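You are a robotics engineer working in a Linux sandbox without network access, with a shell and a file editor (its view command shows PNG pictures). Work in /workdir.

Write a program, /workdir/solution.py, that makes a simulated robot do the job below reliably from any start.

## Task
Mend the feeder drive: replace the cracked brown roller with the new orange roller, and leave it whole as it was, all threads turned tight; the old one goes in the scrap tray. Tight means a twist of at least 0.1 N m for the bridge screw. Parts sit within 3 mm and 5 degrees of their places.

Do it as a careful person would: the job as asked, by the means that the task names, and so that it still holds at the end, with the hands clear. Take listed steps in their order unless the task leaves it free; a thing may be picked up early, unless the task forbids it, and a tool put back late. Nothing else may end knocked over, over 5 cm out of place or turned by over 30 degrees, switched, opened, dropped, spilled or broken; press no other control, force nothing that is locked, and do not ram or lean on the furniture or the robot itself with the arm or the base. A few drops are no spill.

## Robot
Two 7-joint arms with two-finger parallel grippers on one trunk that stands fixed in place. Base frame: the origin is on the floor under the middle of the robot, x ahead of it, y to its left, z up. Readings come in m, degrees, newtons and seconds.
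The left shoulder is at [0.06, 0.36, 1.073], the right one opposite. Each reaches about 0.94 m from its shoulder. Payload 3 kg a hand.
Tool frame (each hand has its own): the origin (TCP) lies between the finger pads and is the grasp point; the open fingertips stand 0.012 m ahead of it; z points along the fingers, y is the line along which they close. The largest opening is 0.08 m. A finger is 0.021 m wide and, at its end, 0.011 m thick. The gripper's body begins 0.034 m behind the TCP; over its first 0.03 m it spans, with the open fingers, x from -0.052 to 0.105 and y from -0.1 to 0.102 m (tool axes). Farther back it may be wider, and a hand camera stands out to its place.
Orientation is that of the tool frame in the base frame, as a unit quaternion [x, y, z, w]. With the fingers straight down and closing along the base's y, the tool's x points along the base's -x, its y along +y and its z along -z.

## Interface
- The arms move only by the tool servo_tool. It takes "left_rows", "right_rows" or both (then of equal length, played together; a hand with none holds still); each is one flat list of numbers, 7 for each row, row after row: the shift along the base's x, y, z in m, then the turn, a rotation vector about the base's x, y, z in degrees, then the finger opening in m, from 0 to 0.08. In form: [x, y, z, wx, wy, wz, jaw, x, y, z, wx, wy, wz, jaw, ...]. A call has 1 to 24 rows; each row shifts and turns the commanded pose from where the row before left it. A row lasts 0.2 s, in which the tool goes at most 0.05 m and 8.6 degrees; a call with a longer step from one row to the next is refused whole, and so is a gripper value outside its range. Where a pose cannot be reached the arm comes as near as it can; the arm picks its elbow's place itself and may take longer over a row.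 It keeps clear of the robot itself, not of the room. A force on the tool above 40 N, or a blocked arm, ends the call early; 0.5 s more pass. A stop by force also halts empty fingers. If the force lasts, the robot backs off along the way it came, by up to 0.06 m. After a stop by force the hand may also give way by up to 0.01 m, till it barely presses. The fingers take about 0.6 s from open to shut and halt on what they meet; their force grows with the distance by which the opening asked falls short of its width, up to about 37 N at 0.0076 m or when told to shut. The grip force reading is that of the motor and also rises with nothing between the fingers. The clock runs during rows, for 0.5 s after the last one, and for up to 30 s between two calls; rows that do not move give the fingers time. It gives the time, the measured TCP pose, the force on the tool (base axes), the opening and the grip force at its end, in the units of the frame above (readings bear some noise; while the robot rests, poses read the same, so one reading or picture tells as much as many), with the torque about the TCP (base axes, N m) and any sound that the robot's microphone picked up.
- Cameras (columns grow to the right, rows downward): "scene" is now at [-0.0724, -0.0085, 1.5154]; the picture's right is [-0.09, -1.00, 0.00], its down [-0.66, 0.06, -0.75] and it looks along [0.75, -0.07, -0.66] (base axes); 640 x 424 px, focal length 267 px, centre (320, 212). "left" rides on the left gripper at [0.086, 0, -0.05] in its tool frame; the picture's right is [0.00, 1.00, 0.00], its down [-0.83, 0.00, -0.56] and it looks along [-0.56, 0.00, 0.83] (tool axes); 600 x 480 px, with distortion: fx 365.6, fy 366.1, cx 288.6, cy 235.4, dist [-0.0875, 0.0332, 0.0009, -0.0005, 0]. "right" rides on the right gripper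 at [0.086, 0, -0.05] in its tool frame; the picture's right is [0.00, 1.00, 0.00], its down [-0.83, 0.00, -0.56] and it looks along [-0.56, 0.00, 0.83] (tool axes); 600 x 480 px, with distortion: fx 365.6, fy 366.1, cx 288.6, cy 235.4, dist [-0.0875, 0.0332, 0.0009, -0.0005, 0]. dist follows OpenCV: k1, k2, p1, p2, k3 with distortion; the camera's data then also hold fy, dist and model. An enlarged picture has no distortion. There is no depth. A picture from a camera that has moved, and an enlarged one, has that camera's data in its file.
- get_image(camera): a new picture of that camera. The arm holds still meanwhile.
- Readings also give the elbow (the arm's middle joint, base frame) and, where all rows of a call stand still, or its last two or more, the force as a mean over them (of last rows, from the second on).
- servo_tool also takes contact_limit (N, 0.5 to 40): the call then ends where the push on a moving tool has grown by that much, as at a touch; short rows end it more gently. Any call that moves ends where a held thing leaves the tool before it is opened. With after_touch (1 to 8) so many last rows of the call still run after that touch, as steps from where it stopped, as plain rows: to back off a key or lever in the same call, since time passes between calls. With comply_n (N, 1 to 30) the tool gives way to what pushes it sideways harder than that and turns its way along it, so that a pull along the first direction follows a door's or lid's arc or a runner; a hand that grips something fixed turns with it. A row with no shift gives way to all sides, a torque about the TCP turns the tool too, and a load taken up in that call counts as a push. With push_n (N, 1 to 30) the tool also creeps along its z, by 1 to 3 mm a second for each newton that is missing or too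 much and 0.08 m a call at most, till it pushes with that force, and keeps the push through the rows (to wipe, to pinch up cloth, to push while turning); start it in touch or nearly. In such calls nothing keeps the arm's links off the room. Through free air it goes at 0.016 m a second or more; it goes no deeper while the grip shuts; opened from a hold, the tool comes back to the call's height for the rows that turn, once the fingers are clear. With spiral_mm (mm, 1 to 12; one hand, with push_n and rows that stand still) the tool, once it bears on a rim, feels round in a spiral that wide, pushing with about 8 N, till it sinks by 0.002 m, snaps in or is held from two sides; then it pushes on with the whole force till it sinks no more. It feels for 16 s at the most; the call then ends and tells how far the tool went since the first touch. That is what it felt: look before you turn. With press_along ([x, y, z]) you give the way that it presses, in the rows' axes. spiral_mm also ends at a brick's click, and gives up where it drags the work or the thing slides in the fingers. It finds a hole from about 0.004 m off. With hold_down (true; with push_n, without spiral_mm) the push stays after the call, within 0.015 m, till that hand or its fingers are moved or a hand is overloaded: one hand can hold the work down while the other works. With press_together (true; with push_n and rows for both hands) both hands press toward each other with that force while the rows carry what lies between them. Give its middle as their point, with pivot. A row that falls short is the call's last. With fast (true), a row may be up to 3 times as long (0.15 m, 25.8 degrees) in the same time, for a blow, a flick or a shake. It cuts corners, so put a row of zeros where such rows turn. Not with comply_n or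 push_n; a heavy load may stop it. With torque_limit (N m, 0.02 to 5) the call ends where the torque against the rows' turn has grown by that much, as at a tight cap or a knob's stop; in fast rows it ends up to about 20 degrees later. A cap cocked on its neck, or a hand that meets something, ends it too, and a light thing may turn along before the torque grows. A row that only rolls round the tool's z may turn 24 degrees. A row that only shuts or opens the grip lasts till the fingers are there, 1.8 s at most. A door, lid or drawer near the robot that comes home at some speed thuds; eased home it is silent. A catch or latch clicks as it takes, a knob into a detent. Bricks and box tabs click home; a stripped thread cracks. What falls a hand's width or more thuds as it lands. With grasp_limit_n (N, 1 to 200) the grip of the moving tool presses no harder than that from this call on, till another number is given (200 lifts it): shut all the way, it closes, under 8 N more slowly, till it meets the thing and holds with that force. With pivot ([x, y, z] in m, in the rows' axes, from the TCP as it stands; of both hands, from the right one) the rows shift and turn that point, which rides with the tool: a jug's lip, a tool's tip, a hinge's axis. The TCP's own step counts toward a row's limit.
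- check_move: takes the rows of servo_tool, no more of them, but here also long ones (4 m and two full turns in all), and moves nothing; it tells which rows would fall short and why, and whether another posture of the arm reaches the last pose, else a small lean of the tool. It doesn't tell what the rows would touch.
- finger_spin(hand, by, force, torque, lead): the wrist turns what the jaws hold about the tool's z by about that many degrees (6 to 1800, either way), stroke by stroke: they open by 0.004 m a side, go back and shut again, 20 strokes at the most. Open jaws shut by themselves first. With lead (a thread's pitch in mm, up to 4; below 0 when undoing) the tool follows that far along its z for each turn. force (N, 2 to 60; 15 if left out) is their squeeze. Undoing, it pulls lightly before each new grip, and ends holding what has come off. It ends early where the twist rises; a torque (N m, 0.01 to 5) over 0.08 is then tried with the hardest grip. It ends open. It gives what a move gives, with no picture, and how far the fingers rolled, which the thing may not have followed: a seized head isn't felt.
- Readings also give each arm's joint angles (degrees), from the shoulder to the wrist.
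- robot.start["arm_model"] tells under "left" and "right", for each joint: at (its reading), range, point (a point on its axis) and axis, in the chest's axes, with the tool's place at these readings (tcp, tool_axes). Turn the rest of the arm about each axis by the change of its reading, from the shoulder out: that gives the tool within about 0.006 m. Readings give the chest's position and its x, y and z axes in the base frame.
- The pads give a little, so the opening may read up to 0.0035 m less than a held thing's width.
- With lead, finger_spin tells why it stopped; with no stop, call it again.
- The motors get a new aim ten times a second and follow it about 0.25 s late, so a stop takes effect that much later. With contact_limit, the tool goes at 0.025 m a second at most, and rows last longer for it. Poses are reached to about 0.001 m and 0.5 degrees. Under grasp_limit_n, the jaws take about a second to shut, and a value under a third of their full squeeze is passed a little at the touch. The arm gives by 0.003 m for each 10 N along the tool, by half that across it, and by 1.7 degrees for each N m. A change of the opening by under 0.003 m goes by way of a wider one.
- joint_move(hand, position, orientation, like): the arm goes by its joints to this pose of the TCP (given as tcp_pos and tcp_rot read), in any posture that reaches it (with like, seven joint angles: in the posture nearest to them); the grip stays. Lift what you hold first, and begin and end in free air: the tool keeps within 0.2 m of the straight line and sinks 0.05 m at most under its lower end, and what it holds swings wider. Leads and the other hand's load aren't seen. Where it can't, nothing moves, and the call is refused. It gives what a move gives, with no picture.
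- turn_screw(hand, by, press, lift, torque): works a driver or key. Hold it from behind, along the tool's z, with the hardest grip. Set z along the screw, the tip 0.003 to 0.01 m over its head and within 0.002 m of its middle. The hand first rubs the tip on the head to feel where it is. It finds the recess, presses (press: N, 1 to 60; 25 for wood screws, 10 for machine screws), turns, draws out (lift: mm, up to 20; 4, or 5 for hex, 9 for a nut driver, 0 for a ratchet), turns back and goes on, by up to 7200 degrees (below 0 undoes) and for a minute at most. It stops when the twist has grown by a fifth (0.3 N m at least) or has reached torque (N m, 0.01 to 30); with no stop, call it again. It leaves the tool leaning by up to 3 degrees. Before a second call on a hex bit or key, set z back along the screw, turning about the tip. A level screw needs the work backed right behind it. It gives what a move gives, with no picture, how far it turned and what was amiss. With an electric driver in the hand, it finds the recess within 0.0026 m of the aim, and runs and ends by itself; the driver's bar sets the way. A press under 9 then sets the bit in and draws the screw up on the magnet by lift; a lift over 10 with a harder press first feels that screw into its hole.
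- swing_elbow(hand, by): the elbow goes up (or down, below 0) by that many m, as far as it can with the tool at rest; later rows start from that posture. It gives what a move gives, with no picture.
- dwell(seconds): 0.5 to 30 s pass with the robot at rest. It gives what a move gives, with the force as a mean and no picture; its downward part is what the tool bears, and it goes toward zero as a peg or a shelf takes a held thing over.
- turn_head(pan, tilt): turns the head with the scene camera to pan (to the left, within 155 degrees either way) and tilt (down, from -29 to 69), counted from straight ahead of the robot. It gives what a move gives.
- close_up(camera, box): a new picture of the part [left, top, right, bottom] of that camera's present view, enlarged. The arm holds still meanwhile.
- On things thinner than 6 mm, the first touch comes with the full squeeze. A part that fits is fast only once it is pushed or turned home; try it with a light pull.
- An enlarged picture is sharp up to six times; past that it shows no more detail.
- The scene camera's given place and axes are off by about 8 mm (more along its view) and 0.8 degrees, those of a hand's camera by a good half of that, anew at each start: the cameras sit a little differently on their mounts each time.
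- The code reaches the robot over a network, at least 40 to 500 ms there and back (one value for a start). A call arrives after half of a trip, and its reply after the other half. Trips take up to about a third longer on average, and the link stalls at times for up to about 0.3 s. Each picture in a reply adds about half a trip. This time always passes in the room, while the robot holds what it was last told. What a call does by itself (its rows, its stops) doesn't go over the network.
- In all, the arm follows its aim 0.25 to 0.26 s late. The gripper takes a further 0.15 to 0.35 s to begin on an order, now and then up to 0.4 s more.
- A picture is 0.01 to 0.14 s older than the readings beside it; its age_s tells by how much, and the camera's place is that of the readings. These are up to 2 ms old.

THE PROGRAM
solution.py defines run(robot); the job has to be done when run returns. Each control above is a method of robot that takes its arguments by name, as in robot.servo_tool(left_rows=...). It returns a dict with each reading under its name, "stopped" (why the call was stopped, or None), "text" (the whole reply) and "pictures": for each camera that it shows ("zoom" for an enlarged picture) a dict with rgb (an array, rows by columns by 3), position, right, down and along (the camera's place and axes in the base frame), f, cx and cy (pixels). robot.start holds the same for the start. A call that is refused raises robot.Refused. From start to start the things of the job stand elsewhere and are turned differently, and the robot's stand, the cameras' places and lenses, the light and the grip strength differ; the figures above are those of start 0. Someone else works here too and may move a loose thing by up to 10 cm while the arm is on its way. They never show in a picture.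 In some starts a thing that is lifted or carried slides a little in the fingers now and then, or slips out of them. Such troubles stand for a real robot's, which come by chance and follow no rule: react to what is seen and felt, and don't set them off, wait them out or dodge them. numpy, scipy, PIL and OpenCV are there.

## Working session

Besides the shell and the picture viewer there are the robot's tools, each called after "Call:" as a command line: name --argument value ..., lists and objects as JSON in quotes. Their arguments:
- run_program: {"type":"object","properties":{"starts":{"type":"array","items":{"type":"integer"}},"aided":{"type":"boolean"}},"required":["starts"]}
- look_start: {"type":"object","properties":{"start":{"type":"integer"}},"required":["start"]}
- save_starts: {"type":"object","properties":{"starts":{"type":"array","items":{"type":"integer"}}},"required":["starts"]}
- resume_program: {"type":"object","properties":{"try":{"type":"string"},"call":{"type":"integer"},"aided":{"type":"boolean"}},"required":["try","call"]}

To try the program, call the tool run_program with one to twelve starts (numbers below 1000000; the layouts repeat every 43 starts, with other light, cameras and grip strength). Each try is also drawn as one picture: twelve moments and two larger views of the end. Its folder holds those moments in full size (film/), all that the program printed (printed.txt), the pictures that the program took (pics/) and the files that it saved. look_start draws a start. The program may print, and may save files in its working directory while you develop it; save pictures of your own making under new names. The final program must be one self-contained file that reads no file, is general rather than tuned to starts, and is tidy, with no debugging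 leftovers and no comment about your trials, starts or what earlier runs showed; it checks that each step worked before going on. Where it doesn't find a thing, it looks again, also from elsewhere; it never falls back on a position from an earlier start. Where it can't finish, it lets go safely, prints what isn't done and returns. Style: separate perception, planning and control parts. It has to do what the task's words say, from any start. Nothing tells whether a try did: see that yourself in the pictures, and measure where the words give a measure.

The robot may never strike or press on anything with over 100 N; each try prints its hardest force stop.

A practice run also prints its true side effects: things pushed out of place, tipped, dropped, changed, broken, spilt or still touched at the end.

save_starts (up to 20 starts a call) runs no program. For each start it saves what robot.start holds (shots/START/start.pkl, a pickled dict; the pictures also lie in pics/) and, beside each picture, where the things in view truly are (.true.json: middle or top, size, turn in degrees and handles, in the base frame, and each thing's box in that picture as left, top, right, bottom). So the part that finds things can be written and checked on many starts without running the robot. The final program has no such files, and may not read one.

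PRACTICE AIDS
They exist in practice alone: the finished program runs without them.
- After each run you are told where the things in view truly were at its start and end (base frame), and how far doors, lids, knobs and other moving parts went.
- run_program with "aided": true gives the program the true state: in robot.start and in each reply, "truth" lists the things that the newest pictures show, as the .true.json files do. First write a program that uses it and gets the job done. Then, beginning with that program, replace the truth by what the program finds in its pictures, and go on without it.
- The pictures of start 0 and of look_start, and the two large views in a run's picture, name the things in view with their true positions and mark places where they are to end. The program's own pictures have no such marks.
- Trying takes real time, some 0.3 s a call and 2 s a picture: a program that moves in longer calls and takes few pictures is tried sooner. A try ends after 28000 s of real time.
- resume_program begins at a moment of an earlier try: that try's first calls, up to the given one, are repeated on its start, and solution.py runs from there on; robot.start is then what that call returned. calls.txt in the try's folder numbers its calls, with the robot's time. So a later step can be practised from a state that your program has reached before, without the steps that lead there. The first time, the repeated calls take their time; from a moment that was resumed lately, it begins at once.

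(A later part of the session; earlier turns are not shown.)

```bash
cd /workdir; cat src/4_planning.py src/5_control.py
```

```text
# ======================================================================================================================
# Planning
# ======================================================================================================================

DOWN = np.diag([-1.0, 1, -1])
SHOULDERS = {"left": np.array([0.06, 0.36, 1.073]), "right": np.array([0.06, -0.36, 1.073])}
HANDEDNESS = {"left": -1, "right": 1}
REACH = 0.76  # from the shoulder, for an upright hand with some bend left in the arm
ARM, WRIST, WRIST_OFFSET = 0.702, 0.207, 0.088  # shoulder to wrist; from there along and across the hand's axis
LEAN = 32  # how far a hand may be tipped with its fingertips on the bench
FINGERTIPS = grid((-0.0105, 0.0105), 0, 0.012)


def upright(position, yaw):
    return pose(position, turn("z", yaw) @ DOWN)


def parked(side):
    return upright((0.45, -0.45 * HANDEDNESS[side], 1.08), 0)


def hand_yaw(side, tool):
    """The hand's turn about the vertical, counted through the range that its wrist can roll."""
    return wrap(heading(tool[:2, 1]) - 90, heading(tool[:3, 3] - SHOULDERS[side]) + 45 * HANDEDNESS[side])


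def grasp_of(part):
    """The tool's pose in the frame of a part that it holds."""
    return upright((0, 0, part.grip), 90)


def overreach(side, points):
    return norm((points - SHOULDERS[side])[..., :2], axis=-1) - REACH


def reaches(side, tool):
    shoulder = (SHOULDERS[side] - tool[:3, 3]) @ tool[:3, :3]
    return np.hypot(norm(shoulder[:2]) - WRIST_OFFSET, shoulder[2] + WRIST) < ARM


def within_reach(side, tool):
    inward = SHOULDERS[side] - tool[:3, 3]
    return next(drawn for drawn in (pose(inward * share * (1, 1, 0)) @ tool for share in np.linspace(0, 1, 200)) if reaches(side, drawn))


def tipped(tool, angle):
    return tool @ pose(rotation=turn("y", angle))


def leans(side, tool, step=3):
    """The pose, tipped ever more about the fingers' closing line, wherever that has the wrist within reach."""
    tools = [tipped(tool, angle) for angle in sorted(range(-24, 25, step), key=abs)]
    return [tool for tool in tools if reaches(side, tool)]


def leaned(side, tool):
    return next(iter(leans(side, tool)), None)


def handy(side, yaws):
    """Those of some yaws that the wrist rolls to with ease, the easiest first."""
    yaws = wrap(np.asarray(yaws) * HANDEDNESS[side], 65)
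    return [yaw * HANDEDNESS[side] for yaw in sorted(yaws, key=lambda yaw: abs(yaw - 10)) if -70 < yaw < 200]


def grasp_on(part, place, yaw, pitch):
    """The hand's pose with a part's waist between the pads, or as near to that as the fingertips can get down."""
    rotation = tipped(upright((0, 0, 0), yaw), pitch)[:3, :3]
    if part is BRIDGE:
        rotation = align(rotation[:, 1], place[:3, 0] * np.sign(place[:3, 0] @ rotation[:, 1])) @ rotation
    tool = pose(apply(place, part.waist), rotation) @ pose((0, 0, -BITE))
    if part is BRIDGE:
        tool = pose(place[:3, 2] * max(0, 0.0085 - apply(inv(place) @ tool, FINGERTIPS)[:, 2].min())) @ tool
    elif pitch:
        tool = tool @ pose((np.clip(sunk(tool, part.lowest(place)) / tool[2, 0], -0.005, 0.005), 0, 0))
    return raised(tool, sunk(tool, part.lowest(place)))


def sunk(tool, floor):
    return max(0, floor + 0.0005 - apply(tool, FINGERTIPS)[:, 2].min())


def held_as(part, place, tool):
    """A part's pose in the tool's frame once the fingers have squared it up and centred it between them."""
    held = inv(tool) @ place
    held = held @ flat((0, 0, 0), wrap(heading(-held[1]), 0, 180 if part is FALLEN else 360))
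    return pose(-apply(held, part.waist) * (0, 1, 0)) @ held


def likeness(tool, others):
    """Counts the hand poses that are like one, from 1 for the same down to 0 where the fingers or the body are elsewhere."""
    body = [(0, 0, 0), (0, 0.05, -0.05)]
    return sum(max(0, 1 - norm(apply(tool, body) - apply(other, body)) / 0.03) for other in others)


def awkwardness(part, place, tool):
    """What speaks against a grasp, in metres of room: a leaning hand, or one that can't stand the part upright."""
    held = inv(tool) @ place
    if part is FALLEN:
        corners = apply(held, part.corners)
        into_palm = -0.031 - np.min(corners[:, 2], where=np.abs(corners[:, 0]) < 0.1, initial=-0.031)
        return 0.03 * abs(held[2, 1] - 0.4) + 0.1 * norm(apply(held, part.waist)) + 5 * into_palm
    askew = 0.02 * abs(held[1, 2]) + 0.5 * norm(apply(held, part.waist) - (0, 0, BITE))
    return askew + 6e-4 * abs(pitch_of(tool)) + 0.0013 * max(0, lean_of(held) - LEAN - part.steady)


def setting_down(part, held):
    """The hand's pose that sets a held part down at the origin, as nearly upright as the hand can lean."""
    pitch = pitch_of(inv(held))
    tool = tipped(upright((0, 0, 0), 0), np.clip(pitch, -LEAN, LEAN))
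    tool = pose(-apply(tool @ held, part.waist) * (1, 1, 0) + (0, 0, BENCH - part.lowest(tool @ held))) @ tool
    return raised(tool, sunk(tool, BENCH))


def glide(side, start, end, step):
    """Poses from one to another, each within a row's travel of the one before."""
    yaws = np.array([hand_yaw(side, tool) for tool in (start, end)])
    tilts = np.array([Rotation.from_matrix(tool[:3, :3] @ DOWN @ turn("z", -yaw)).as_rotvec(degrees=True)
                      for yaw, tool in zip(yaws, (start, end))])
    steps = np.c_[[start[:3, 3], end[:3, 3]], tilts]
    count = int(max(norm(end[:3, 3] - start[:3, 3]) / step, (np.ptp(yaws) + norm(tilts[1] - tilts[0])) / 8.2)) + 1
    return [twist(weights @ steps) @ upright((0, 0, 0), weights @ yaws)
            for weights in np.linspace((1, 0), (0, 1), count + 1)[1:]]


def tries(seated, step, rings, bias=1):
    """A hand pose that should seat a thing, then others ever farther off; with a bias, mainly along the fingers' width."""
    shifts = [step * np.array([i + j / 2, 0.87 * j, 0]) for i, j in product(range(-4, 5), repeat=2)]
    shifts.sort(key=lambda shift: norm(shift * (1, bias, 0)))
    return [pose(turn("z", heading(seated[:, 1]) - 90) @ shift) @ seated
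            for shift in shifts if norm(shift * (1, bias, 0)) < (rings + 0.1) * step]


def at_height(tool, z):
    return raised(tool, z - tool[2, 3])


def axis_upright(tip, point, yaw):
    """The tool's pose that stands a held screwdriver upright with its tip on a point."""
    rotation = turn("z", yaw) @ DOWN @ align(tip, (0, 0, 1))
    return pose(point - rotation @ tip, rotation)


# A shape is a list of discs (x, y, z, radius) that cover a body from below.

def hand_shape(jaw):
    fingers = [(0, side * (jaw / 2 + out), z, radius) for side in (1, -1)
               for out, z, radius in ((0.005, 0.012, 0.012), (0.015, -0.012, 0.015))]
    body = [(x, y, z, radius) for z in (-0.034, -0.1)
            for x, y, radius in ((0, 0, 0.052), (0, 0.065, 0.042), (0, -0.065, 0.042), (0.075, 0, 0.035))]
    palm = [(0, y, z, radius) for y in (-0.06, -0.03, 0, 0.03, 0.06) for z, radius in ((-0.023, 0.018), (-0.028, 0.028))]
    return fingers + palm + body + [(0, 0, -0.15, 0.08)]


def footprint(thing, frame=np.eye(4)):
    lows, highs = thing.top[:, :2].min(axis=0), thing.top[:, :2].max(axis=0)
    radius = min(*highs, 0.02)
    spots = grid(*(np.linspace(low + radius, high - radius, int((high - low) / radius - 0.01)) for low, high in zip(lows, highs)), 0)
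    return [(*point, radius) for point in apply(frame, spots)]


def cells_of(points):
    cells = np.rint((points[:, :2] - CELLS[0, 0, :2]) / CELL).astype(int)
    return tuple(np.clip(cells, 0, np.array(CELLS.shape[:2]) - 1).T)


class Layout:
    """Where the things stand, and the room that this leaves."""

    def __init__(self):
        self.places = {}
        self.stack = [OLD_ROLLER, SPACER, BRIDGE, *SCREWS]  # the parts that are on the drive
        self.clutter = np.zeros(CELLS.shape[:2])
        self.tried = []  # grasps that haven't got the part which is being picked up

    def everything(self, without=()):
        """The poses of the things, those on the drive included."""
        places = {thing: frame for thing, frame in self.places.items() if thing not in without}
        if DRIVE in places:
            places.update({part: places[DRIVE] @ part.seat for part in self.stack if part not in without})
        return places

    def block(self, frame, radius):
        self.clutter[cells_of(apply(flat(frame[:3, 3]), disc(radius, 0)))] = LOW

    def room(self, shape, frames, without=(), floor=BENCH, slack=0.006):
        """For each pose of a shape over a floor, the least sideways gap to anything that stands as high, but for some slack."""
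        heights, frames = self.clutter.copy(), np.array(frames)
        for thing, frame in self.everything(without).items():
            points = apply(frame, thing.top)
            np.maximum.at(heights, cells_of(points), points[:, 2] - BENCH)
        discs = np.array(shape)
        points = (frames[:, None, :3, :3] @ discs[:, :3, None])[..., 0] + frames[:, None, :3, 3]
        levels = np.round((np.maximum(floor, points[..., 2] - slack) - BENCH) / 0.002) * 0.002
        gaps = np.ones(levels.shape)
        for level in np.unique(levels[levels < heights.max()]):
            gaps[levels == level] = distance_transform_edt(heights <= level, sampling=CELL)[cells_of(points[levels == level])]
        return np.min(gaps - discs[:, 3], axis=1)

    def route(self, side, shape, start, end, floor):
        """The corners of a way to a pose. It keeps above a floor, and rises over whatever is in the way."""
        way, levels = [start] + glide(side, start, end, 0.01), floor + np.arange(0, 0.55, 0.035) ** 2
        blocked = self.room(shape, [at_height(tool, z) for z in levels for tool in way]) < 0.014
        heights = levels[blocked.reshape(len(levels), -1)[:-1].sum(axis=0)]
        heights = np.minimum(np.maximum.accumulate(heights), np.maximum.accumulate(heights[::-1])[::-1])
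        corners = [at_height(start, heights[0])]
        for i in np.flatnonzero(np.diff(heights)):
            tool = way[i] if heights[i + 1] > heights[i] else way[i + 1]
            corners += [at_height(tool, heights[i]), at_height(tool, heights[i + 1])]
        return corners + [at_height(end, heights[-1]), end]

    def above(self, side, jaw, tool):
        """A pose, raised as far as it takes to give the hand room, and drawn in as far as it takes to reach it."""
        tools = [within_reach(side, raised(tool, rise)) for rise in np.arange(0, 0.25, 0.01)]
        return tools[np.argmax(self.room(hand_shape(jaw), tools) > 0.003)]

    def roomiest(self, side, tools, jaw, without=()):
        """Of hand poses in order of liking, the first with room to spare or else the roomiest, leaned to be in reach."""
        tools = [leaning for tool in tools for leaning in leans(side, tool, 6)]
        if not tools:
            return None
        room = self.room(hand_shape(jaw), tools, without)
        return tools[np.argmax(np.minimum(room, 0.015) - 6e-4 * np.array([lean_of(tool) for tool in tools]))]

    def over(self, side, thing, height, jaw):
        """A hand pose at some height over a thing, turned any way."""
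        point = apply(self.places[thing], (0, 0, height))
        return self.roomiest(side, [upright(point, yaw) for yaw in handy(side, range(0, 360, 15))], jaw, [thing])

    def grasp(self, side, part, jaw, shunned=()):
        """A hand pose on a loose part that has room and, if it can be, one from which the part can be stood upright."""
        place = self.places[part]
        if part.oblong:
            yaws = handy(side, yaw_of(place) + np.array([90, 270]))
        else:
            yaws = handy(side, np.arange(0, 360, 15) + (0 if is_flat(place) else heading(place[:, 2])))
        tools = [grasp_on(part, place @ pose((0, slide, 0)), yaw, pitch)
                 for slide, yaw, pitch in product(part.slides, yaws, range(-LEAN, LEAN + 1, 8))]
        if part in SCREWS:
            tools += [raised(grasp_on(part, place, yaw, pitch) @ pose((x, 0, 0)), z) for yaw, pitch, x, z in
                      product(yaws, (0, -16, 16)[:1 + 2 * is_flat(place)], (0, -0.006, 0.006), (0, 0.003)[:1 + is_flat(place)])]
        tools = [tool for tool in tools if reaches(side, tool)]
        if not tools:
            return None
        costs = [awkwardness(part, place, tool) + 0.03 * likeness(tool, self.tried) + 0.06 * likeness(tool, shunned) for tool in tools]
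        floor = BENCH if part.lowest(place) < BENCH + 0.008 else part.lowest(place) + 0.004
        room = self.room(hand_shape(jaw), tools, [part], floor, 0.002)
        return tools[np.argmax(np.minimum(room, 0.015) + 4 * np.minimum(room, 0) - np.round(costs, 4))]

    def free_spot(self, side, shape, tool, near, tips=(0,), taker="right"):
        """Shifts and turns a hand pose to where a shape has room, close to a pose and well in from the bench's edge.

        There is room as well for the hand tipped by each of some angles. A spot that the other hand can reach too is
        chosen if that hand is to take over, and else left free.
        """
        points = CELLS[::3, ::3].reshape(-1, 3) * (1, 1, 0)
        points = points[overreach(side, points) < 0]
        yaws = handy(side, hand_yaw(side, near) + np.arange(-180, 180, 30))
        tools = np.array([flat(point, yaw) @ tool for yaw in yaws for point in points])
        points = tools[:, :3, 3]
        room = np.min([self.room(shape, tipped(tools, tip)) for tip in tips], axis=0)
        fits = (room > 0.004) & np.all([[reaches(side, tool) for tool in tipped(tools, tip)] for tip in tips], axis=0)
        inland = distance_transform_edt(self.clutter != NO_BENCH, sampling=CELL)[cells_of(points)]
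        detour = norm(points[:, :2] - near[:2, 3], axis=1)
        detour += 5e-4 * np.abs(np.repeat(yaws, len(tools) // len(yaws)) - hand_yaw(side, near))
        stretch = np.maximum(0, overreach(side, points) + WRIST * abs(tool[2, 0]))
        beyond = overreach("left" if side == "right" else "right", points)
        share = 0.5 * (beyond < 0.09) if taker == side else 20 * np.maximum(0, beyond - 0.06 * (taker == "left"))
        scores = 12 * np.minimum(room, 0.03) + 3 * np.minimum(inland, 0.15 if any(tips) else 0.1) - detour - 3 * stretch - share
        return tools[fits][np.argmax(scores[fits])] if fits.any() else None

    def work_place(self):
        """The nearest place for the drive where the right hand can reach both screws and spin round them."""
        shifts = grid(*[np.arange(-0.14, 0.141, 0.01)] * 2, 0)
        drives = np.array([pose(shift) @ self.places[DRIVE] for shift in shifts])
        screws = drives[:, None, :3, :] @ np.array([(u, 0, 0, 1) for u in POSTS])[:, :, None]
        spare = -overreach("right", screws[..., 0]).max(axis=1) + 0.015
        spin = self.room([(u, 0, BRIDGE_TOP + 0.046, 0.11) for u in POSTS], drives, [DRIVE]) + 0.002
        ways = [[pose(shift * share) @ self.places[DRIVE] for shift in shifts] for share in np.linspace(0, 1, 8)]
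        slide = np.array([self.room(footprint(DRIVE), way, [DRIVE]) for way in ways])
        slide = 0.015 + np.minimum(slide - np.minimum(slide[0], 0.015), 0).min(axis=0)
        return drives[np.argmax(20 * np.minimum(np.min([spare, spin, slide], axis=0), 0.015) - norm(shifts, axis=1))]


# ======================================================================================================================
# Control
# ======================================================================================================================

class Setback(Exception):
    """A step didn't work out. It may be tried again after a fresh look."""


def need(value, lack):
    if value is None:
        raise Setback(lack)
    return value


class Hand:
    """One arm with its gripper and its camera."""

    def __init__(self, robot, side, layout):
        self.robot, self.side, self.layout = robot, side, layout
        self.reply = robot.start
        self.aim = self.measured
        self.jaw = min(0.08, self.gap)
        self.load, self.held = None, None  # the thing in the fingers, and its pose in the tool's frame
        self.mount = inv(self.aim) @ View(robot.start["pictures"][side]).frame
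        self.register(robot.start["pictures"][side])

    # ---- Readings

    def reading(self, name):
        return np.array(self.reply[f"{self.side}_{name}"], float)

    @property
    def measured(self):
        return pose(self.reading("tcp_pos"), Rotation.from_quat(self.reading("tcp_rot")).as_matrix())

    @property
    def actual(self):
        """Where the hand most likely is: the arm misses its aim by more than the readings are off."""
        return pose(0.2 * self.aim[:3, 3] + 0.8 * self.measured[:3, 3], self.measured[:3, :3])

    @property
    def gap(self):
        return float(self.reading("finger_gap"))

    @property
    def height(self):
        return self.aim[2, 3] - BENCH

    @property
    def yaw(self):
        return hand_yaw(self.side, self.aim)

    @property
    def roll_to_middle(self):
        """The turn about the vertical that brings the right wrist to the middle of its range."""
        return self.reading("joint angles")[6] - np.mean(self.robot.start["arm_model"][self.side]["range"][6])

    # ---- The camera

    def register(self, picture):
        """Sets the camera's place on the hand by where the finger pads show in a picture."""
        pads = fit_pads(View(picture, self.mount), np.eye(4), self.gap)
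        if pads is not None:
            self.mount = inv(pads) @ self.mount

    def picture(self):
        self.aim = self.actual
        return self.robot.get_image(camera=self.side)["pictures"][self.side]

    def view_of(self, picture):
        view = View(picture, self.aim @ self.mount)
        view.mask_fingers(self.aim, self.gap)
        return view

    def look(self):
        return self.view_of(self.picture())

    def look_closely(self, point, scale=5):
        """An enlarged view of a point, at so many pixels to the millimetre."""
        view = View(self.robot.start["pictures"][self.side], self.aim @ self.mount)
        half = view.size / 2 * np.clip(view.focal[0] / norm(point - view.frame[:3, 3]) / (1000 * scale), 1 / 6, 0.9)
        middle = np.clip(view.project(point), half, view.size - half)
        box = np.r_[middle - half, middle + half].tolist()
        return View(self.robot.close_up(camera=self.side, box=box)["pictures"]["zoom"], view.frame)

    # ---- Motion

    def play(self, rows, **options):
        """Plays rows; tells whether they ran to their end."""
        for first in range(0, len(rows), 24):
            batch = np.array(rows[first:first + 24])
            self.reply = self.robot.servo_tool(**{f"{self.side}_rows": batch.ravel().tolist()}, **options)
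            for row in batch:
                self.aim = pose(self.aim[:3, 3] + row[:3], twist(row[:6])[:3, :3] @ self.aim[:3, :3])
            yielded = options.keys() & {"comply_n", "push_n"} or "out of reach" in self.reply["text"]
            if yielded or self.reply["stopped"]:
                self.aim = self.measured
            self.check_load()
            if self.reply["stopped"]:
                return False
        return True

    def row(self, shift=(0, 0, 0), rotation=(0, 0, 0)):
        return np.r_[shift, rotation, self.jaw]

    def rows_between(self, start, end, step):
        poses = [start] + glide(self.side, start, end, step)
        return [self.row(after[:3, 3] - before[:3, 3],
                         Rotation.from_matrix(after[:3, :3] @ before[:3, :3].T).as_rotvec(degrees=True))
                for before, after in zip(poses, poses[1:])]

    def rows_to_roll(self, angle, rise=0, step=24):
        count = int(abs(angle) / step) + 1
        return [self.row((0, 0, rise / count), (0, 0, angle / count))] * count

    def arrive(self, rows, target):
        if not self.play(rows):
            raise Setback(f"the {self.side} hand was stopped on its way")
        if 0.002 < norm(self.aim[:3, 3] - target[:3, 3]) < 0.03:
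            self.play(self.rows_between(self.aim, target, 0.01) + [self.row()])
        if norm(self.measured[:3, 3] - target[:3, 3]) > 0.01:
            raise Setback(f"the {self.side} hand can't get where it should")

    def move(self, target, step=0.02, rest=1):
        self.arrive(self.rows_between(self.aim, target, step) + [self.row()] * rest, target)

    def settle(self, target):
        """Takes up what the arm has missed a pose by."""
        self.aim = self.actual
        self.move(target, rest=0)

    def trim(self, target):
        self.move(target, 0.01)
        self.settle(target)

    def travel(self, target, jaw=None):
        """Goes to a pose in free air, over whatever is in the way."""
        if abs(self.reading("joint angles")[2]) > 60 and self.load is not DRIVER:
            self.unwind()
        jaw = self.jaw if jaw is None else jaw
        shape = hand_shape(max(jaw, self.gap))
        if self.load is not None:
            shape += [(*self.held[:3, 3], 0.01)] if self.load is DRIVER else footprint(self.load, self.held)
        heights = self.aim[2, 3], target[2, 3]
        floor = min(heights) if self.load else min(max(heights), BENCH + 0.2)
        corners, rows = [self.aim] + self.layout.route(self.side, shape, self.aim, target, floor), []
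        for start, end in zip(corners, corners[1:]):
            rows += self.rows_between(start, end, 0.02 if self.load else 0.03)
            self.jaw = jaw
        self.arrive(rows + [self.row()] * 2, target)

    def feel(self, target, force, step=0.004, **options):
        """Goes gently toward a pose; tells whether it met something on the way."""
        return not self.play(self.rows_between(self.aim, target, step), contact_limit=force, **options)

    def descend(self, target, thing):
        """Brings the open fingers down round a thing."""
        self.feel(target, 5)
        if self.aim[2, 3] - target[2, 3] > 0.0035:
            raise Setback(f"something is in the way of the {thing.name}")

    def roll(self, angle, rise=0):
        self.arrive(self.rows_to_roll(angle, rise), raised(self.aim, rise))

    def park(self):
        if norm(self.aim - parked(self.side)) > 0.05:
            self.travel(parked(self.side))

    def unwind(self):
        """Brings an elbow that has strayed to one side back over the shoulder, with the hand well above the bench."""
        self.play(self.rows_between(self.aim, at_height(self.aim, BENCH + 0.38), 0.02))
        if self.height > 0.33:
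            tool = parked(self.side)
            self.reply = self.robot.joint_move(
                hand=self.side, position=tool[:3, 3].tolist(), orientation=Rotation.from_matrix(tool[:3, :3]).as_quat().tolist(),
                like=list(self.robot.start[f"{self.side}_joint angles"]))
            self.aim = self.measured
            self.check_load()

    # ---- The fingers

    def grip(self, jaw):
        self.jaw = jaw
        self.play([self.row()] * 2)

    def pinch(self, thing, width):
        self.grip(0)
        self.check_grip(thing, width)

    def check_grip(self, thing, width):
        if not width[0] < self.gap < width[1]:
            raise Setback(f"the fingers missed the {thing}")

    def lift(self, thing, held, height):
        """Takes up what has been pinched, unless it holds fast."""
        if self.feel(raised(self.aim, height), 7):
            raise Setback(f"the {thing.name} doesn't lift")
        self.load, self.held = thing, held

    def release(self, jaw):
        self.load = None
        self.grip(jaw)

    def let_go(self):
        """Lowers whatever is still in the fingers till it rests on something, and opens them."""
        if self.load is not None:
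            self.load, lifted = None, self.aim
            self.feel(at_height(self.aim, BENCH), 5)
            self.grip(self.gap + 0.015)
            self.move(lifted)

    def check_load(self):
        if self.load is not None and self.gap < 0.002:
            lost, self.load = self.load, None
            raise Setback(f"the {lost.name} slipped out of the fingers")
```

```bash
cd /workdir; sed -n 1,330p src/6_job.py
```

```text
# ======================================================================================================================
# The job
# ======================================================================================================================

class Job:
    """The steps. Each starts from what is known to be done, so that it can be tried again after a setback."""

    def __init__(self, robot):
        self.robot = robot
        self.layout = Layout()
        self.places, self.stack = self.layout.places, self.layout.stack
        self.left, self.right = (Hand(robot, side, self.layout) for side in ("left", "right"))
        self.head_error = np.zeros(3)
        self.head_view = None
        self.home = None  # where the drive stood before it was pulled near
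        self.turned = dict.fromkeys(SCREWS, 6 * STROKE)  # how far each screw is known to be run in
        self.tight = set()
        self.holster = None  # the hand's pose when it took the screwdriver
        self.doubted = []  # places where a lost part was looked for
        self.misses = []  # places where the fingers shut on nothing

    def steps(self):
        return [("look over the bench", self.look_over_bench),
                ("bring the drive within reach", self.pull_drive_near),
                ("take out the first screw", lambda: self.take_off(SCREWS[0])),
                ("take out the second screw", lambda: self.take_off(SCREWS[1])),
                ("take off the bridge", lambda: self.take_off(BRIDGE)),
                ("take off the spacer", lambda: self.take_off(SPACER)),
                ("take off the cracked roller", lambda: self.take_off(OLD_ROLLER)),
                ("put the cracked roller in the scrap tray", self.scrap_old_roller),
                ("put on the new roller", lambda: self.put_on(NEW_ROLLER)),
                ("put on the spacer", lambda: self.put_on(SPACER)),
                ("put on the bridge", lambda: self.put_on(BRIDGE)),
                ("put in the first screw", lambda: self.put_in(SCREWS[0])),
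                ("put in the second screw", lambda: self.put_in(SCREWS[1])),
                ("tighten the screws", self.tighten_screws),
                ("put the screwdriver back", self.return_driver),
                ("put the drive back in its place", lambda: self.slide_drive(self.home))]

    def run(self):
        undone = []
        for name, step in self.steps():
            if undone or not self.attempt(name, step):
                undone.append(name)
        self.leave()
        print("Not done: " + "; ".join(undone) if undone else "The feeder drive is mended.")

    def attempt(self, name, step):
        for setbacks in range(7):
            try:
                if setbacks:
                    self.recover()
                step()
                return True
            except (Setback, self.robot.Refused) as setback:
                print(f"Trying to {name}: {setback}")
        return False

    def recover(self):
        for hand in (self.left, self.right):
            self.withdraw(hand)

    def withdraw(self, hand):
        """Takes a hand up and away from the work, and lays down a part that it holds."""
        hand.aim = hand.measured
        if hand.load is None:
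            hand.grip(hand.jaw or min(0.08, max(hand.gap + 0.01, 0.019)))
        if hand.height < 0.3:
            hand.play(hand.rows_between(hand.aim, raised(hand.aim, 0.09 if hand.load is DRIVER else 0.05), 0.01))
        if isinstance(hand.load, Part):
            self.lay_down(hand)

    def leave(self):
        """Ends with the hands empty and clear of the work."""
        self.attempt("take the hands away", self.recover)
        if self.right.load is DRIVER:
            self.attempt("put the screwdriver back", self.return_driver)
        for hand in (self.left, self.right):
            try:
                hand.let_go()
                hand.park()
            except (Setback, self.robot.Refused) as setback:
                print(f"While leaving: {setback}")

    # ---- Finding things

    @property
    def drive(self):
        return self.places[DRIVE]

    def overviews(self):
        """Views of the bench: from the head, then from the hands held high."""
        self.left.park()
        self.right.park()
        if self.head_view is None:
            self.robot.turn_head(pan=-4, tilt=44)
            self.head_view = View(self.robot.get_image(camera="scene")["pictures"]["scene"])
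        corners = self.head_view.project(grid((0.55, 1.05), (-0.55, 0.42), BENCH))
        box = np.clip([corners.min(axis=0) - 10, corners.max(axis=0) + 10], 0, self.head_view.size)
        view = View(self.robot.close_up(camera="scene", box=box.ravel().tolist())["pictures"]["zoom"])
        view.frame[:3, 3] -= self.head_error
        yield view
        for hand, y in ((self.right, -0.35), (self.right, -0.05), (self.left, 0.25)):
            self.other(hand).park()
            hand.travel(upright((0.55, y, 1.12), 0))
            view = hand.look()
            hand.park()
            yield view

    def survey(self, things):
        missing = list(things)
        for count, view in enumerate(self.overviews()):
            for thing in list(missing):
                found = spot(view, thing)
                if found is not None:
                    self.places[thing] = found
                    missing.remove(thing)
            if count == 0 and self.places:
                self.layout.clutter = clutter(view, self.places)
            if not missing:
                return
        raise Setback("can't see the " + " or the ".join(thing.name for thing in missing))

    def look_over_bench(self):
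        self.survey([DRIVE, TRAY, DRIVER, NEW_ROLLER])
        seen = self.drive
        self.calibrate()
        error = (seen - self.drive)[:3, 3] * (1, 1, 0)
        if norm(error) < 0.045:
            self.head_error += error
        self.survey([TRAY, DRIVER, NEW_ROLLER])

    def calibrate(self):
        """Sets the right camera's tilt on the hand by the drive, which stands level, and its place by the pads."""
        hand, ups = self.right, []
        hand.travel(self.drive @ upright((0, -0.05, 0.25), 90), 0.06)
        self.places[DRIVE] = need(spot(hand.look(), DRIVE, around(self.drive, 0.13)), "the drive isn't where it was")
        for yaw in (75, 105):
            tools = [self.drive @ upright((0, -0.042, z), yaw) for z in (0.145, 0.17, 0.2)]
            hand.travel(need(self.layout.roomiest("right", tools, hand.jaw), "the drive is out of reach"))
            picture = hand.picture()
            view = hand.view_of(picture)
            in_camera = inv(view.frame) @ need(find_drive(view, self.drive, True, 1.2), "the drive isn't where it was")
            ups.append((in_camera[:3, 2], hand.aim[2, :3]))
            up_in_camera, up_in_tool = np.mean(ups, axis=0)
            hand.mount[:3, :3] = align(hand.mount[:3, :3] @ up_in_camera, up_in_tool) @ hand.mount[:3, :3]
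            hand.register(picture)
            self.places[DRIVE] = levelled(hand.aim @ hand.mount @ in_camera)

    def notice(self, view):
        """Notes where the waiting new roller lies, if it happens to be in view."""
        if NEW_ROLLER in self.places:
            seen = spot(view, NEW_ROLLER, around(self.places[NEW_ROLLER], 0.12))
            if seen is not None and confirm(view, NEW_ROLLER, seen) is not None:
                self.places[NEW_ROLLER] = seen

    def sight_drive(self, tool, jaw=None):
        """Takes the right hand to a pose given in the drive's frame, and from there measures where the drive is."""
        for _ in range(3):
            before = self.drive
            self.right.travel(need(leaned("right", before @ tool), "the drive is out of reach"), jaw)
            view = self.right.look()
            self.notice(view)
            self.places[DRIVE] = levelled(need(find_drive(view, before, BRIDGE in self.stack), "lost sight of the drive"))
            if norm((self.drive - before)[:3, 3]) < 0.01 and abs(yaw_of(inv(before) @ self.drive)) < 4:
                return view
        raise Setback("the drive doesn't stay put")

    # ---- Sliding the drive by the bridge's knob

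    def pull_drive_near(self):
        self.home = self.drive if self.home is None else self.home
        self.slide_drive(self.layout.work_place())

    def slide_drive(self, goal):
        hand, knob = self.right, BRIDGE.seat @ grasp_of(BRIDGE)
        for _ in range(6):
            if norm((goal - self.drive)[:2, 3]) < 0.008:
                return
            self.sight_drive(raised(knob, 0.05), BRIDGE.jaw)
            shift = pose((goal - self.drive)[:3, 3] * (1, 1, 0))
            ends = [need(leaned("right", tool), "the drive is out of reach")
                    for tool in (self.drive @ knob, shift @ self.drive @ knob)]
            tool = pose(ends[0][:3, 3], max(ends, key=lean_of)[:3, :3])
            hand.move(raised(tool, 0.025))
            hand.descend(tool, BRIDGE)
            hand.pinch("knob", BRIDGE.width)
            hand.move(raised(hand.aim, 0.003), rest=0)
            hand.feel(shift @ hand.aim, 25)
            hand.move(raised(hand.aim, -0.003), rest=0)
            self.places[DRIVE] = pose(hand.aim[:3, 3] - tool[:3, 3]) @ self.drive
            hand.grip(BRIDGE.jaw)
            self.sight_drive(raised(knob, 0.05))
        raise Setback("the drive won't slide")

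    # ---- Turning the screws with the fingers

    def straddle(self, screw, roll):
        """Puts the open fingers round a screw's head, just over the bridge, the wrist rolled so far from its middle."""
        hand = self.right
        self.sight_drive(upright((0, 0, 0.115), 90), screw.jaw)
        hand.move(upright(apply(self.drive @ screw.seat, (0, 0, 0.038)), hand.yaw))
        hand.roll(hand.roll_to_middle + roll)
        hand.trim(raised(hand.aim, -0.01))
        touched = hand.feel(raised(hand.aim, -0.017), 3, 0.0015)
        if not touched or hand.aim[2, 3] - self.drive[2, 3] > BRIDGE_TOP + 0.016:
            raise Setback("the fingers don't get round the screw")
        hand.move(raised(hand.aim, 0.0009), rest=0)

    def screw_holds(self, lift):
        """Pulls lightly at the screw in the fingers."""
        hand, start = self.right, self.right.aim
        holds = hand.feel(raised(start, lift), 3, 0.001)
        hand.move(start, rest=0)
        return holds

    def swing_back(self, screw, start):
        """Lets go of a screw and takes the fingers back to where a stroke starts, clear of the bridge."""
        hand = self.right
        hand.grip(screw.jaw)
        hand.arrive([hand.row((0, 0, 0.003))] + hand.rows_to_roll(hand_yaw("right", start) - hand.yaw) +
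                    [hand.row((start - raised(hand.aim, 0.003))[:3, 3]), hand.row()], start)
        hand.settle(start)

    def leave_screw(self, screw):
        hand = self.right
        hand.grip(screw.jaw)
        hand.move(raised(hand.aim, 0.03), rest=0)
        hand.roll(hand_yaw("right", self.drive @ grasp_of(screw)) - hand.yaw)

    def undo(self, screw):
        hand = self.right
        self.straddle(screw, -STROKE / 2)
        start = hand.aim
        for strokes in range(1, 11):
            hand.pinch(screw.name, screw.width)
            hand.roll(STROKE, LEAD)
            self.turned[screw] = max(0, self.turned[screw] - STROKE)
            if not self.turned[screw] and not self.screw_holds(0.002):
                return self.leave_screw(screw)
            self.swing_back(screw, raised(start, LEAD * min(strokes, 2)))
        raise Setback("it doesn't come out")

    def run_in(self, screw):
        hand = self.right
        self.straddle(screw, STROKE / 2)
        start = raised(hand.aim, LEAD / 2)
        for _ in range(14):
            self.swing_back(screw, raised(start, LEAD * np.clip((THREAD - self.turned[screw]) / STROKE, 0, 2)))
            hand.pinch(screw.name, screw.width)
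            hand.play(hand.rows_to_roll(-STROKE, -LEAD), torque_limit=0.11)
            stroke = hand_yaw("right", start) - hand.yaw
            self.turned[screw] += stroke
            if self.turned[screw] > THREAD + 700 or (self.turned[screw] > THREAD and stroke < 100):
                break
        holds = self.screw_holds(0.004)
        self.leave_screw(screw)
        if not holds:
            self.turned[screw] = 0
            raise Setback("it doesn't take its thread")

    def put_in(self, screw):
        self.put_on(screw)
        self.run_in(screw)

    # ---- Moving the parts

    def leads(self, hand, part, last):
        """Places where a loose part may be: where it was last, then whatever looks like it from all sides and from afar."""
        if part in self.places:
            yield last
        for span, yaw in product((0.075, 0.15), (0, 90, -60, 170)):
            tool = upright((*last[:2, 3], BENCH + 0.12 + span), yaw * HANDEDNESS[hand.side]) @ pose((0.03, 0, 0))
            hand.travel(self.layout.above(hand.side, 0.08, tool), 0.08)
            if part in SCREWS:
                yield from self.screws_near(hand, part, np.r_[last[:2, 3], BENCH + 0.025], span)
            else:
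                yield from self.likenesses(hand.look(), part, around(last, 0.16))
        if part not in SCREWS:
            for view in self.overviews():
                yield from self.likenesses(view, part, around(last, 0.3))

    def unlike_others(self, view, part):
        """A view in which the things that might be taken for a part are masked."""
        others = {thing: place for thing, place in self.layout.everything([part]).items() if thing not in (DRIVE, BRIDGE, TRAY)}
        if part in SCREWS:
            others = {thing: place for thing, place in others.items() if thing in SCREWS or thing not in self.stack}
        else:
            others[BLOCK] = self.drive
        view.clear[cv2.dilate(silhouettes(view, others), np.ones((9, 9), np.uint8)) > 0] = 0
        return view

    def likenesses(self, view, part, area):
        places = []
        self.unlike_others(view, part)
        for _ in range(2):
            found = spot(view, part, area, self.doubted)
            if found is not None and all(norm(found - place) > 0.01 for place in places):
                self.doubted.append(found[:2, 3])
                places.append(found)
        return places

    def screws_near(self, hand, screw, middle, span):
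        view = self.unlike_others(hand.look_closely(middle, 0.18 / span), screw)
        places = [locate(hand.look_closely(point), screw, point, self.drive) for point in lookalikes(view, screw, middle, span)[:6]]
        return [place for place in places if place is not None]

    def measure(self, hand, part):
        """A loose part's pose as the hand over it sees it, or None."""
        place = self.places[part]
        view = hand.look_closely(apply(place, part.waist)) if part in SCREWS else hand.look()
        found = confirm(view, part, place)
        if found is not None:
            return found
        self.unlike_others(view, part)
        if part in SCREWS:
            points = lookalikes(view, part, apply(place, part.waist), 0)
        else:
            found = spot(view, part, around(place, 0.05))
            points = [] if found is None else [apply(found, (0, 0, 0.75 * part.height))]
        return locate(view, part, points[0] if points else colour_spot(part, place), self.drive)

    def close_in(self, hand, part, jaw):
        """Looks at a part from where it would be gripped, or else from another side. Tells whether two looks agreed."""
        blind = []
        for _ in range(5):
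            tool = self.layout.grasp(hand.side, part, jaw, blind)
            if tool is None or len(blind) > 1:
                break
            hand.travel(self.layout.above(hand.side, jaw, raised(tool, 0.15 if part is FALLEN else 0.05)), jaw)
```

```bash
cd /workdir; sed -n 331,620p src/6_job.py
```

```text
            before, found = self.places[part], self.measure(hand, part)
            if found is None:
                blind.append(tool)
                continue
            self.places[part] = found
            if agree(part, found, before):
                return True
        return False

    def find(self, hand, part, jaw):
        """Looks for a loose part, and leaves the open hand over it. Tells whether it is found."""
        last = self.places.get(part, flat((*hand.aim[:2, 3], BENCH)))
        for self.places[part] in self.leads(hand, part, last):
            if self.close_in(hand, part, jaw):
                if sum(norm(apply(self.places[part], part.waist) - miss) < 0.008 for miss in self.misses) < 2:
                    return True
        self.places[part] = last
        return False

    def other(self, hand):
        return self.left if hand is self.right else self.right

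    def grab(self, hand, part):
        """Finds a loose part and lifts it. Tells whether it is found."""
        jaw = part.jaw + 0.01
        self.other(hand).park()
        if not self.find(hand, part, jaw):
            return False
        place, tool = self.places[part], need(self.layout.grasp(hand.side, part, jaw), f"the {part.name} is out of reach")
        self.layout.tried.append(tool)
        hand.travel(self.layout.above(hand.side, jaw, raised(tool, 0.025)))
        hand.descend(tool, part)
        hand.grip(0)
        if hand.gap < 0.002:
            self.misses.append(apply(place, part.waist))
        hand.check_grip(part.name, part.width if is_flat(place) else (0.002, jaw))
        hand.lift(part, held_as(part, place, hand.actual), 0.012)
        del self.places[part]
        self.doubted, self.misses, self.layout.tried = [], [], []
        return True

    def pick_up(self, hand, part):
        """Picks up a loose part. If it isn't within the hand's reach, the other hand brings it there."""
        if self.grab(hand, part):
            return
        self.doubted = []
        if self.grab(self.other(hand), part):
            self.lay_down(self.other(hand))
            if self.grab(hand, part):
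                return
        raise Setback(f"can't find the {part.name}")

    def pick_up_upright(self, hand, part):
        """Picks up a part, after standing it up if it has toppled."""
        for _ in range(5):
            self.pick_up(hand, part)
            if lean_of(hand.held) < 4:
                return
            self.lay_down(hand)
        raise Setback(f"the {part.name} won't stand up")

    def lay_down(self, hand):
        """Stands the held part on a free spot, where the hand that needs it next can take it.

        One that will topple is put where the hand can lean the other way to take it again.
        """
        part, tool = hand.load, setting_down(hand.load, hand.held)
        taker = "left" if part is OLD_ROLLER and (hand is self.left or lean_of(hand.held) < 4) else "right"
        shape = hand_shape(part.jaw + 0.01) + footprint(part, hand.held)
        tips = -pitch_of(tool) * np.arange(3 if lean_of(hand.held) > LEAN + part.steady else 2)
        tool = need(self.layout.free_spot(hand.side, shape, tool, hand.aim, set(tips), taker), "no room on the bench")
        hand.travel(raised(tool, 0.024))
        hand.feel(raised(tool, -0.006), 5)
        if hand.aim[2, 3] - tool[2, 3] > 0.006:
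            self.layout.block(tool, 0.03)
            raise Setback(f"something is in the way of the {part.name}")
        hand.release(part.jaw)
        self.places[part] = flat((*apply(tool @ hand.held, part.waist)[:2], BENCH), yaw_of(tool @ hand.held))
        hand.move(raised(hand.aim, 0.04), rest=0)

    def unseat(self, part):
        """Draws a pinched part off its pin or out of its hole."""
        hand = self.right
        hand.lift(part, held_as(part, self.drive @ part.seat, hand.actual), 0.004)
        if part in self.stack:
            self.stack.remove(part)
        hand.feel(raised(hand.aim, part.mouth - part.seat[2, 3] + 0.004), 10)

    def feel_for(self, part):
        """A small part may have dropped back on its seat, where it hardly shows: feels for it, and lays it on the bench."""
        hand, lost_at, grasp = self.right, self.right.aim, raised(self.drive @ part.seat @ grasp_of(part), 0.001)
        if part in self.stack or part in self.places or part not in (SPACER, *SCREWS):
            return
        hand.travel(raised(grasp, 0.05), SPACER.jaw)
        hand.feel(grasp, 5)
        if hand.aim[2, 3] - grasp[2, 3] < 0.003:
            hand.grip(0)
        if part.width[0] < hand.gap < part.width[1]:
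            if part is SPACER or not self.screw_holds(0.004):
                self.unseat(part)
                return self.lay_down(hand)
            self.stack.append(part)
        hand.grip(SPACER.jaw)
        hand.move(raised(hand.aim, 0.04), rest=0)
        hand.travel(lost_at)

    def take_off(self, part):
        hand, grasp = self.right, part.seat @ grasp_of(part)
        self.feel_for(part)
        if part in self.stack:
            if part in SCREWS:
                self.undo(part)
            self.sight_drive(at_height(grasp, 0.115 if BRIDGE in self.stack else 0.09), part.jaw)
            hand.move(raised(self.drive @ grasp, 0.03), rest=0)
            hand.descend(self.drive @ grasp, part)
            hand.pinch(part.name, part.width)
            self.unseat(part)
        else:
            self.pick_up_upright(hand, part)
        self.lay_down(hand)

    def put_on(self, part):
        hand = self.right
        self.feel_for(part)
        if part in self.stack:
            return
        self.pick_up_upright(hand, part)
        over_pin, hover = part.mouth - part.seat[2, 3], 0.022 if part is BRIDGE else 0.012
        view = self.sight_drive(raised(part.seat, over_pin + hover) @ inv(hand.held))
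        hand.held = need(fit_held(view, part, hand.aim, hand.held), f"the {part.name} has shifted in the fingers")
        if lean_of(hand.held) > 8:
            raise Setback(f"the {part.name} has tipped in the fingers")
        for seated in tries(self.drive @ part.seat @ inv(hand.held), 0.0019, 3, 1.6):
            hand.trim(raised(seated, over_pin + 0.003))
            hand.feel(raised(seated, -0.004), 7, 0.003, comply_n=2)
            if hand.aim[2, 3] - seated[2, 3] < min(0.003, over_pin / 2):
                hand.release(part.jaw)
                self.stack.append(part)
                return hand.move(raised(hand.aim, 0.04), 0.01, rest=0)
            hand.feel(at_height(hand.aim, seated[2, 3] + over_pin + 0.003), 10, comply_n=2)
        raise Setback(f"the {part.name} doesn't go on its pin")

    def scrap_old_roller(self):
        hand = self.left
        self.pick_up(hand, OLD_ROLLER)
        for height in (0.12, 0.05):
            tool = need(self.layout.over("left", TRAY, height, OLD_ROLLER.jaw), "the tray is out of reach")
            hand.travel(tool)
            if height > 0.1:
                self.places[TRAY] = need(spot(hand.look(), TRAY, around(self.places[TRAY], 0.13)), "the tray isn't where it was")
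        hand.feel(at_height(tool, BENCH + OLD_ROLLER.grip), 4)
        hand.release(OLD_ROLLER.jaw)
        hand.travel(raised(tool, 0.05))
        scrapped = holds_roller(hand.look(), self.places[TRAY])
        hand.park()
        if not scrapped:
            self.places[OLD_ROLLER] = self.places[TRAY]
            raise Setback("the cracked roller isn't in the tray")

    # ---- The screwdriver

    def sight_driver(self):
        """Measures where the screwdriver stands in its holder, after standing it there if it has fallen."""
        hand = self.right
        for _ in range(4):
            before = self.places[DRIVER] = self.places.pop(HOLDER, self.places.get(DRIVER))
            tool = need(self.layout.over("right", DRIVER, DRIVER_GRIP, 0.06), "the screwdriver is out of reach")
            hand.travel(raised(tool, 0.06), 0.06)
            found = find_cap(hand.look(), before)
            if found is None:
                self.places[HOLDER] = self.places.pop(DRIVER)
                self.retrieve_driver()
            else:
                self.places[DRIVER] = found
                if norm((found - before)[:3, 3]) < 0.01:
                    return pose(apply(found, (0, 0, DRIVER_GRIP)), tool[:3, :3])
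        raise Setback("the screwdriver doesn't stand in its holder")

    def take_driver(self):
        """Draws the screwdriver from its holder; returns its tip in the tool's frame."""
        hand, tool = self.right, self.sight_driver()
        hand.move(raised(tool, 0.045), rest=0)
        hand.descend(tool, DRIVER)
        hand.pinch(DRIVER.name, (0.025, 0.036))
        self.holster = hand.actual
        self.places[HOLDER] = self.places.pop(DRIVER)
        hand.load, hand.held = DRIVER, pose((0, 0, DRIVER_GRIP - 0.003))
        hand.feel(raised(hand.aim, 0.09), 15, comply_n=3)
        tip = self.measure_tip()
        self.places[HOLDER] = flat((*apply(self.holster, tip * (DRIVER_GRIP - HOLDER_TOP) / tip[2])[:2], BENCH))
        return tip

    def measure_tip(self):
        """Finds the tip in the tool's frame: its direction from the camera, its depth by a touch on the bare bench."""
        hand = self.right
        length = hand.held[2, 3]
        bare = [(x, 0, length, 0.012) for x in (0, -0.02, -0.04)] + hand_shape(0.03)
        tool = need(self.layout.free_spot("right", bare, upright((0, 0, BENCH + length), 0), hand.aim), "no room on the bench")
        hand.travel(raised(tool, 0.015))
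        guess = apply(hand.aim, hand.held[:3, 3])
        view = hand.look_closely(guess)
        ray = hand.aim[:3, :3].T @ view.ray(need(tip_pixel(view, guess), "can't see the screwdriver's tip"))
        if not hand.feel(raised(tool, -0.008), 3, 0.002):
            raise Setback("the screwdriver's tip doesn't reach the bench")
        camera = hand.mount[:3, 3]
        hand.held = pose(camera + ray * (hand.height - camera[2]) / ray[2])
        hand.move(raised(hand.aim, 0.02), rest=0)
        return hand.held[:3, 3]

    def tighten_screws(self):
        for screw in SCREWS:
            for _ in range(5):
                if screw not in self.tight:
                    self.tighten(screw)
            if screw not in self.tight:
                raise Setback("a screw doesn't get tight")

    def tighten(self, screw):
        """One stroke: the tip drops into the recess as it turns, and goes on in small steps till the twist is there."""
        hand, u, pressing = self.right, screw.seat[0, 3], {"push_n": 10, "hold_down": True}
        tip = self.measure_tip() if hand.load is DRIVER else self.take_driver()
        self.sight_drive(axis_upright(tip, (u, 0, 0.075), 110))
        hand.move(axis_upright(tip, apply(self.drive, (u, 0, HEAD_TOP + 0.008)), 130))
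        hand.trim(raised(hand.aim, -0.005))
        hand.play([hand.row()] * 6, **pressing)
        hand.play(hand.rows_to_roll(-110, step=8), torque_limit=0.2, **pressing)
        for _ in range(10):
            hand.play(hand.rows_to_roll(-6) + [hand.row()] * 3, **pressing)
            if hand.reading("moment")[2] > TWIST:
                self.tight.add(screw)
                break
        hand.play(hand.rows_to_roll(3) + [hand.row()] * 2, **pressing)
        if hand.feel(raised(hand.aim, 0.015), 16, 0.005):
            raise Setback("the screwdriver sticks in the screw")

    def holster_driver(self, bottom):
        """Lowers the held screwdriver into its holder, toward a pose of the hand. Tells whether it went in."""
        hand = self.right
        for tool in tries(bottom, 0.004, 3):
            hand.move(at_height(tool, hand.aim[2, 3]))
            over = hand.aim
            hand.feel(tool, 7, comply_n=2)
            if hand.aim[2, 3] - tool[2, 3] < 0.02:
                hand.release(0.06)
                self.places[DRIVER] = self.places.pop(HOLDER)
                hand.move(hand.aim @ pose((0, 0, -0.06)), rest=0)
                return True
            hand.feel(at_height(hand.aim, over[2, 3]), 15, comply_n=3)
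        return False

    def retrieve_driver(self):
        """Takes the fallen screwdriver across its handle, and tips the hand to stand it in its holder."""
        hand, hole = self.right, self.places[HOLDER][:3, 3]
        self.pick_up(hand, FALLEN)
        for _ in range(3):
            if hand.gap < 0.02 or apply(hand.held, FALLEN_TIP)[2] < 0 or not is_flat(hand.aim @ hand.held):
                self.lay_down(hand)
                self.pick_up(hand, FALLEN)
        tip = apply(hand.held, FALLEN_TIP)
        yaw = heading(hole - SHOULDERS["right"]) - 50 + 180 * (tip[0] < 0)  # aslant to the arm, as the wrist needs
        bottom = axis_upright(tip, hole + (0, 0, 0.02), yaw)
        aloft = within_reach("right", upright((*bottom[:2, 3], BENCH + 0.32), yaw))
        hand.travel(aloft)
        hand.move(raised(bottom, HOLDER_TOP))
        stands = self.holster_driver(bottom)
        hand.move(raised(hand.aim, 0.06))
        hand.move(aloft)
        if not stands:
            raise Setback("the screwdriver doesn't go into its holder")

    def return_driver(self):
        hand = self.right
        if hand.load is DRIVER:
            tip = self.measure_tip()
            bottom = axis_upright(tip, self.places[HOLDER][:3, 3] - (0, 0, 0.002), hand_yaw("right", self.holster))
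            hand.travel(raised(bottom, HOLDER_TOP + 0.02))
            if not self.holster_driver(bottom):
                raise Setback("the screwdriver doesn't go into its holder")
        self.sight_driver()


def run(robot):
    Job(robot).run()
```

```bash
cd /workdir; cat dev/t63.py; cat dev/ed.py; cat dev/e2.py; cat /tmp/x.py; cat dev/S.py; ls runs | tail -20
```

```text
__name__='x'
exec(open('/workdir/dev/t61.py').read())
import os
def one(i):
    run,m,d,t=D[i]; v,p,drive=prep(m,d); t0=time.process_time()
    W=[(not m2['far'],-norm(d2['frame'][:3,3]-d['frame'][:3,3]),k) for k,(r2,m2,d2,t2) in enumerate(D) if k!=i and r2==run and t2['centre']==t['centre']]
    w=prep(*D[min(W)[2]][1:3])[0] if W else None
    rows=[]
    for g in postures(v,BRIDGE,p,drive):
        T,q=fit_resting(v,BRIDGE,g,.004)
        q2=fit(w,T,part_edges(w,T,BRIDGE.pieces),(.0015,)*3+(1,)*3)[1] if w is not None and q>.2 else q
        err=norm(mid(T)-t['centre']); ok=err<.006 and abs(wrap(yaw_of(T)-t['yaw'],0,180))<4 and abs(tilt_of(T)-t['tilt'])<15
        rows.append((ok,err,q,q2,colour_met(v,BRIDGE,T),colour_met(w,BRIDGE,T) if w else 0,is_flat(T),tilt_of(T),T))
    return rows
def work(k):
    cv2.setNumThreads(1); return [(i,one(i)) for i in range(k,len(D),2) if D[i][3]['centre'][2]>.755]
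if os.fork()==0:
    pickle.dump(work(1),open('/tmp/w1.pkl','wb')); os._exit(0)
R=work(0); os.wait(); R=sorted(R+pickle.load(open('/tmp/w1.pkl','rb')),key=lambda r:r[0]); pickle.dump(R,open('/tmp/R.pkl','wb'))
for i,rows in R:
    run,m,d,t=D[i]; f=lambda k:'#%d e%.0f q%.2f/%.2f c%.2f/%.2f t%.0f'%(k,rows[k][1]*1e3,*rows[k][2:6],rows[k][7])
    sc=[(r[2]+r[3])/2+.08*r[6]+.4*r[4] for r in rows]; b=int(np.argmax(sc)); oks=[k for k,r in enumerate(rows) if r[0]]
    print(i,'far' if m['far'] else '   ',t['tilt'],len(rows),'OK' if rows[b][0] else '--',f(b),'' if rows[b][0] or not oks else '| '+f(max(oks,key=lambda k:sc[k])))
G,T,V,P,C,J=['/workdir/src/'+f for f in ('1_geometry.py','2_things.py','3_perception.py','4_planning.py','5_control.py','6_job.py')]
def sub(f,a,b,n=1):
    s=open(f).read(); assert s.count(a)>=1,(f,a); open(f,'w').write(s.replace(a,b) if n==0 else s.replace(a,b,n))
def between(f,a,b,new):
    s=open(f).read(); i=s.index(a); j=s.index(b,i) if b else len(s); open(f,'w').write(s[:i]+new+s[j:])

# emulated drops inside the whole job
import zlib
_drop = {'left': None, 'plan': {}}
_play = Hand.play
def play(self, rows, **o):
    name = self.load and self.load.name
    if name is None: _drop['left'] = None
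    elif _drop['left'] is None and _drop['plan'].get(name):
        _drop['left'] = _drop['plan'][name].pop(0) or 9
    if name and _drop['left'] is not None and not o.keys() & {'push_n', 'contact_limit'}:
        rows = [np.array(r) for r in rows]
        for k, r in enumerate(rows):
            _drop['left'] -= norm(r[:3])
            if _drop['left'] < 0:
                rows = rows[:k + 4]
                for q in rows[max(0, k - 1):]: q[6] = self.gap + 0.006
                _drop['left'] = None; lost = self.load; self.load = None
                _play(self, rows); self.grip(0)
                print('dropped', lost.name, _state['n'])
                raise Setback('the %s slipped (emulated)' % lost.name)
    return _play(self, rows, **o)
Hand.play = play
_steps = Job.steps
def steps(self):
    rng = np.random.default_rng(zlib.crc32(self.robot.start['pictures']['scene']['rgb'].tobytes()) + SEED)
    _drop['plan'] = PLAN(lambda a, b: rng.uniform(a, b))
    return KEEP(self, _steps(self))
Job.steps = steps
SEED = 5
def PLAN(u):
    r = lambda a, b: u(a, b) * (u(0, 1) < 0.5)
    return {'spacer': [r(.0, .12), 0, r(.0, .15)], 'cracked roller': [r(.0, .12), r(.02, .4)], 'new roller': [r(.02, .2)], 'bridge': [r(.0, .12), 0, r(.0, .15)]}
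def KEEP(self, S): return S[:11]
# summary of a run
import sys,glob,re
for d in sorted(glob.glob('/workdir/runs/%s*'%sys.argv[1]),key=lambda d:int(d.split('start')[1])):
    L=open(d+'/log.txt').read().split('\n'); n=0; out=[]
    for l in L:
        m=re.match(r'(\d+) ',l)
        if m: n=int(m.group(1))
        if l.startswith('!!!') and 'mended' not in l: out.append('%d:%s'%(n,l[4:].replace('Trying to ','')))
        if '40 N' in l: out.append('%d:40N'%n)
    print(d.split('_')[-1],*out,sep='\n   ' if len(out)>1 else ' ')
061_start7
062_start16
062_start19
062_start3
062_start6
063_start0
064_start6
065_start0
065_start2
065_start4
065_start5
065_start8
065_start9
066_start0
066_start10
066_start11
066_start12
066_start13
066_start5
066_start8
```

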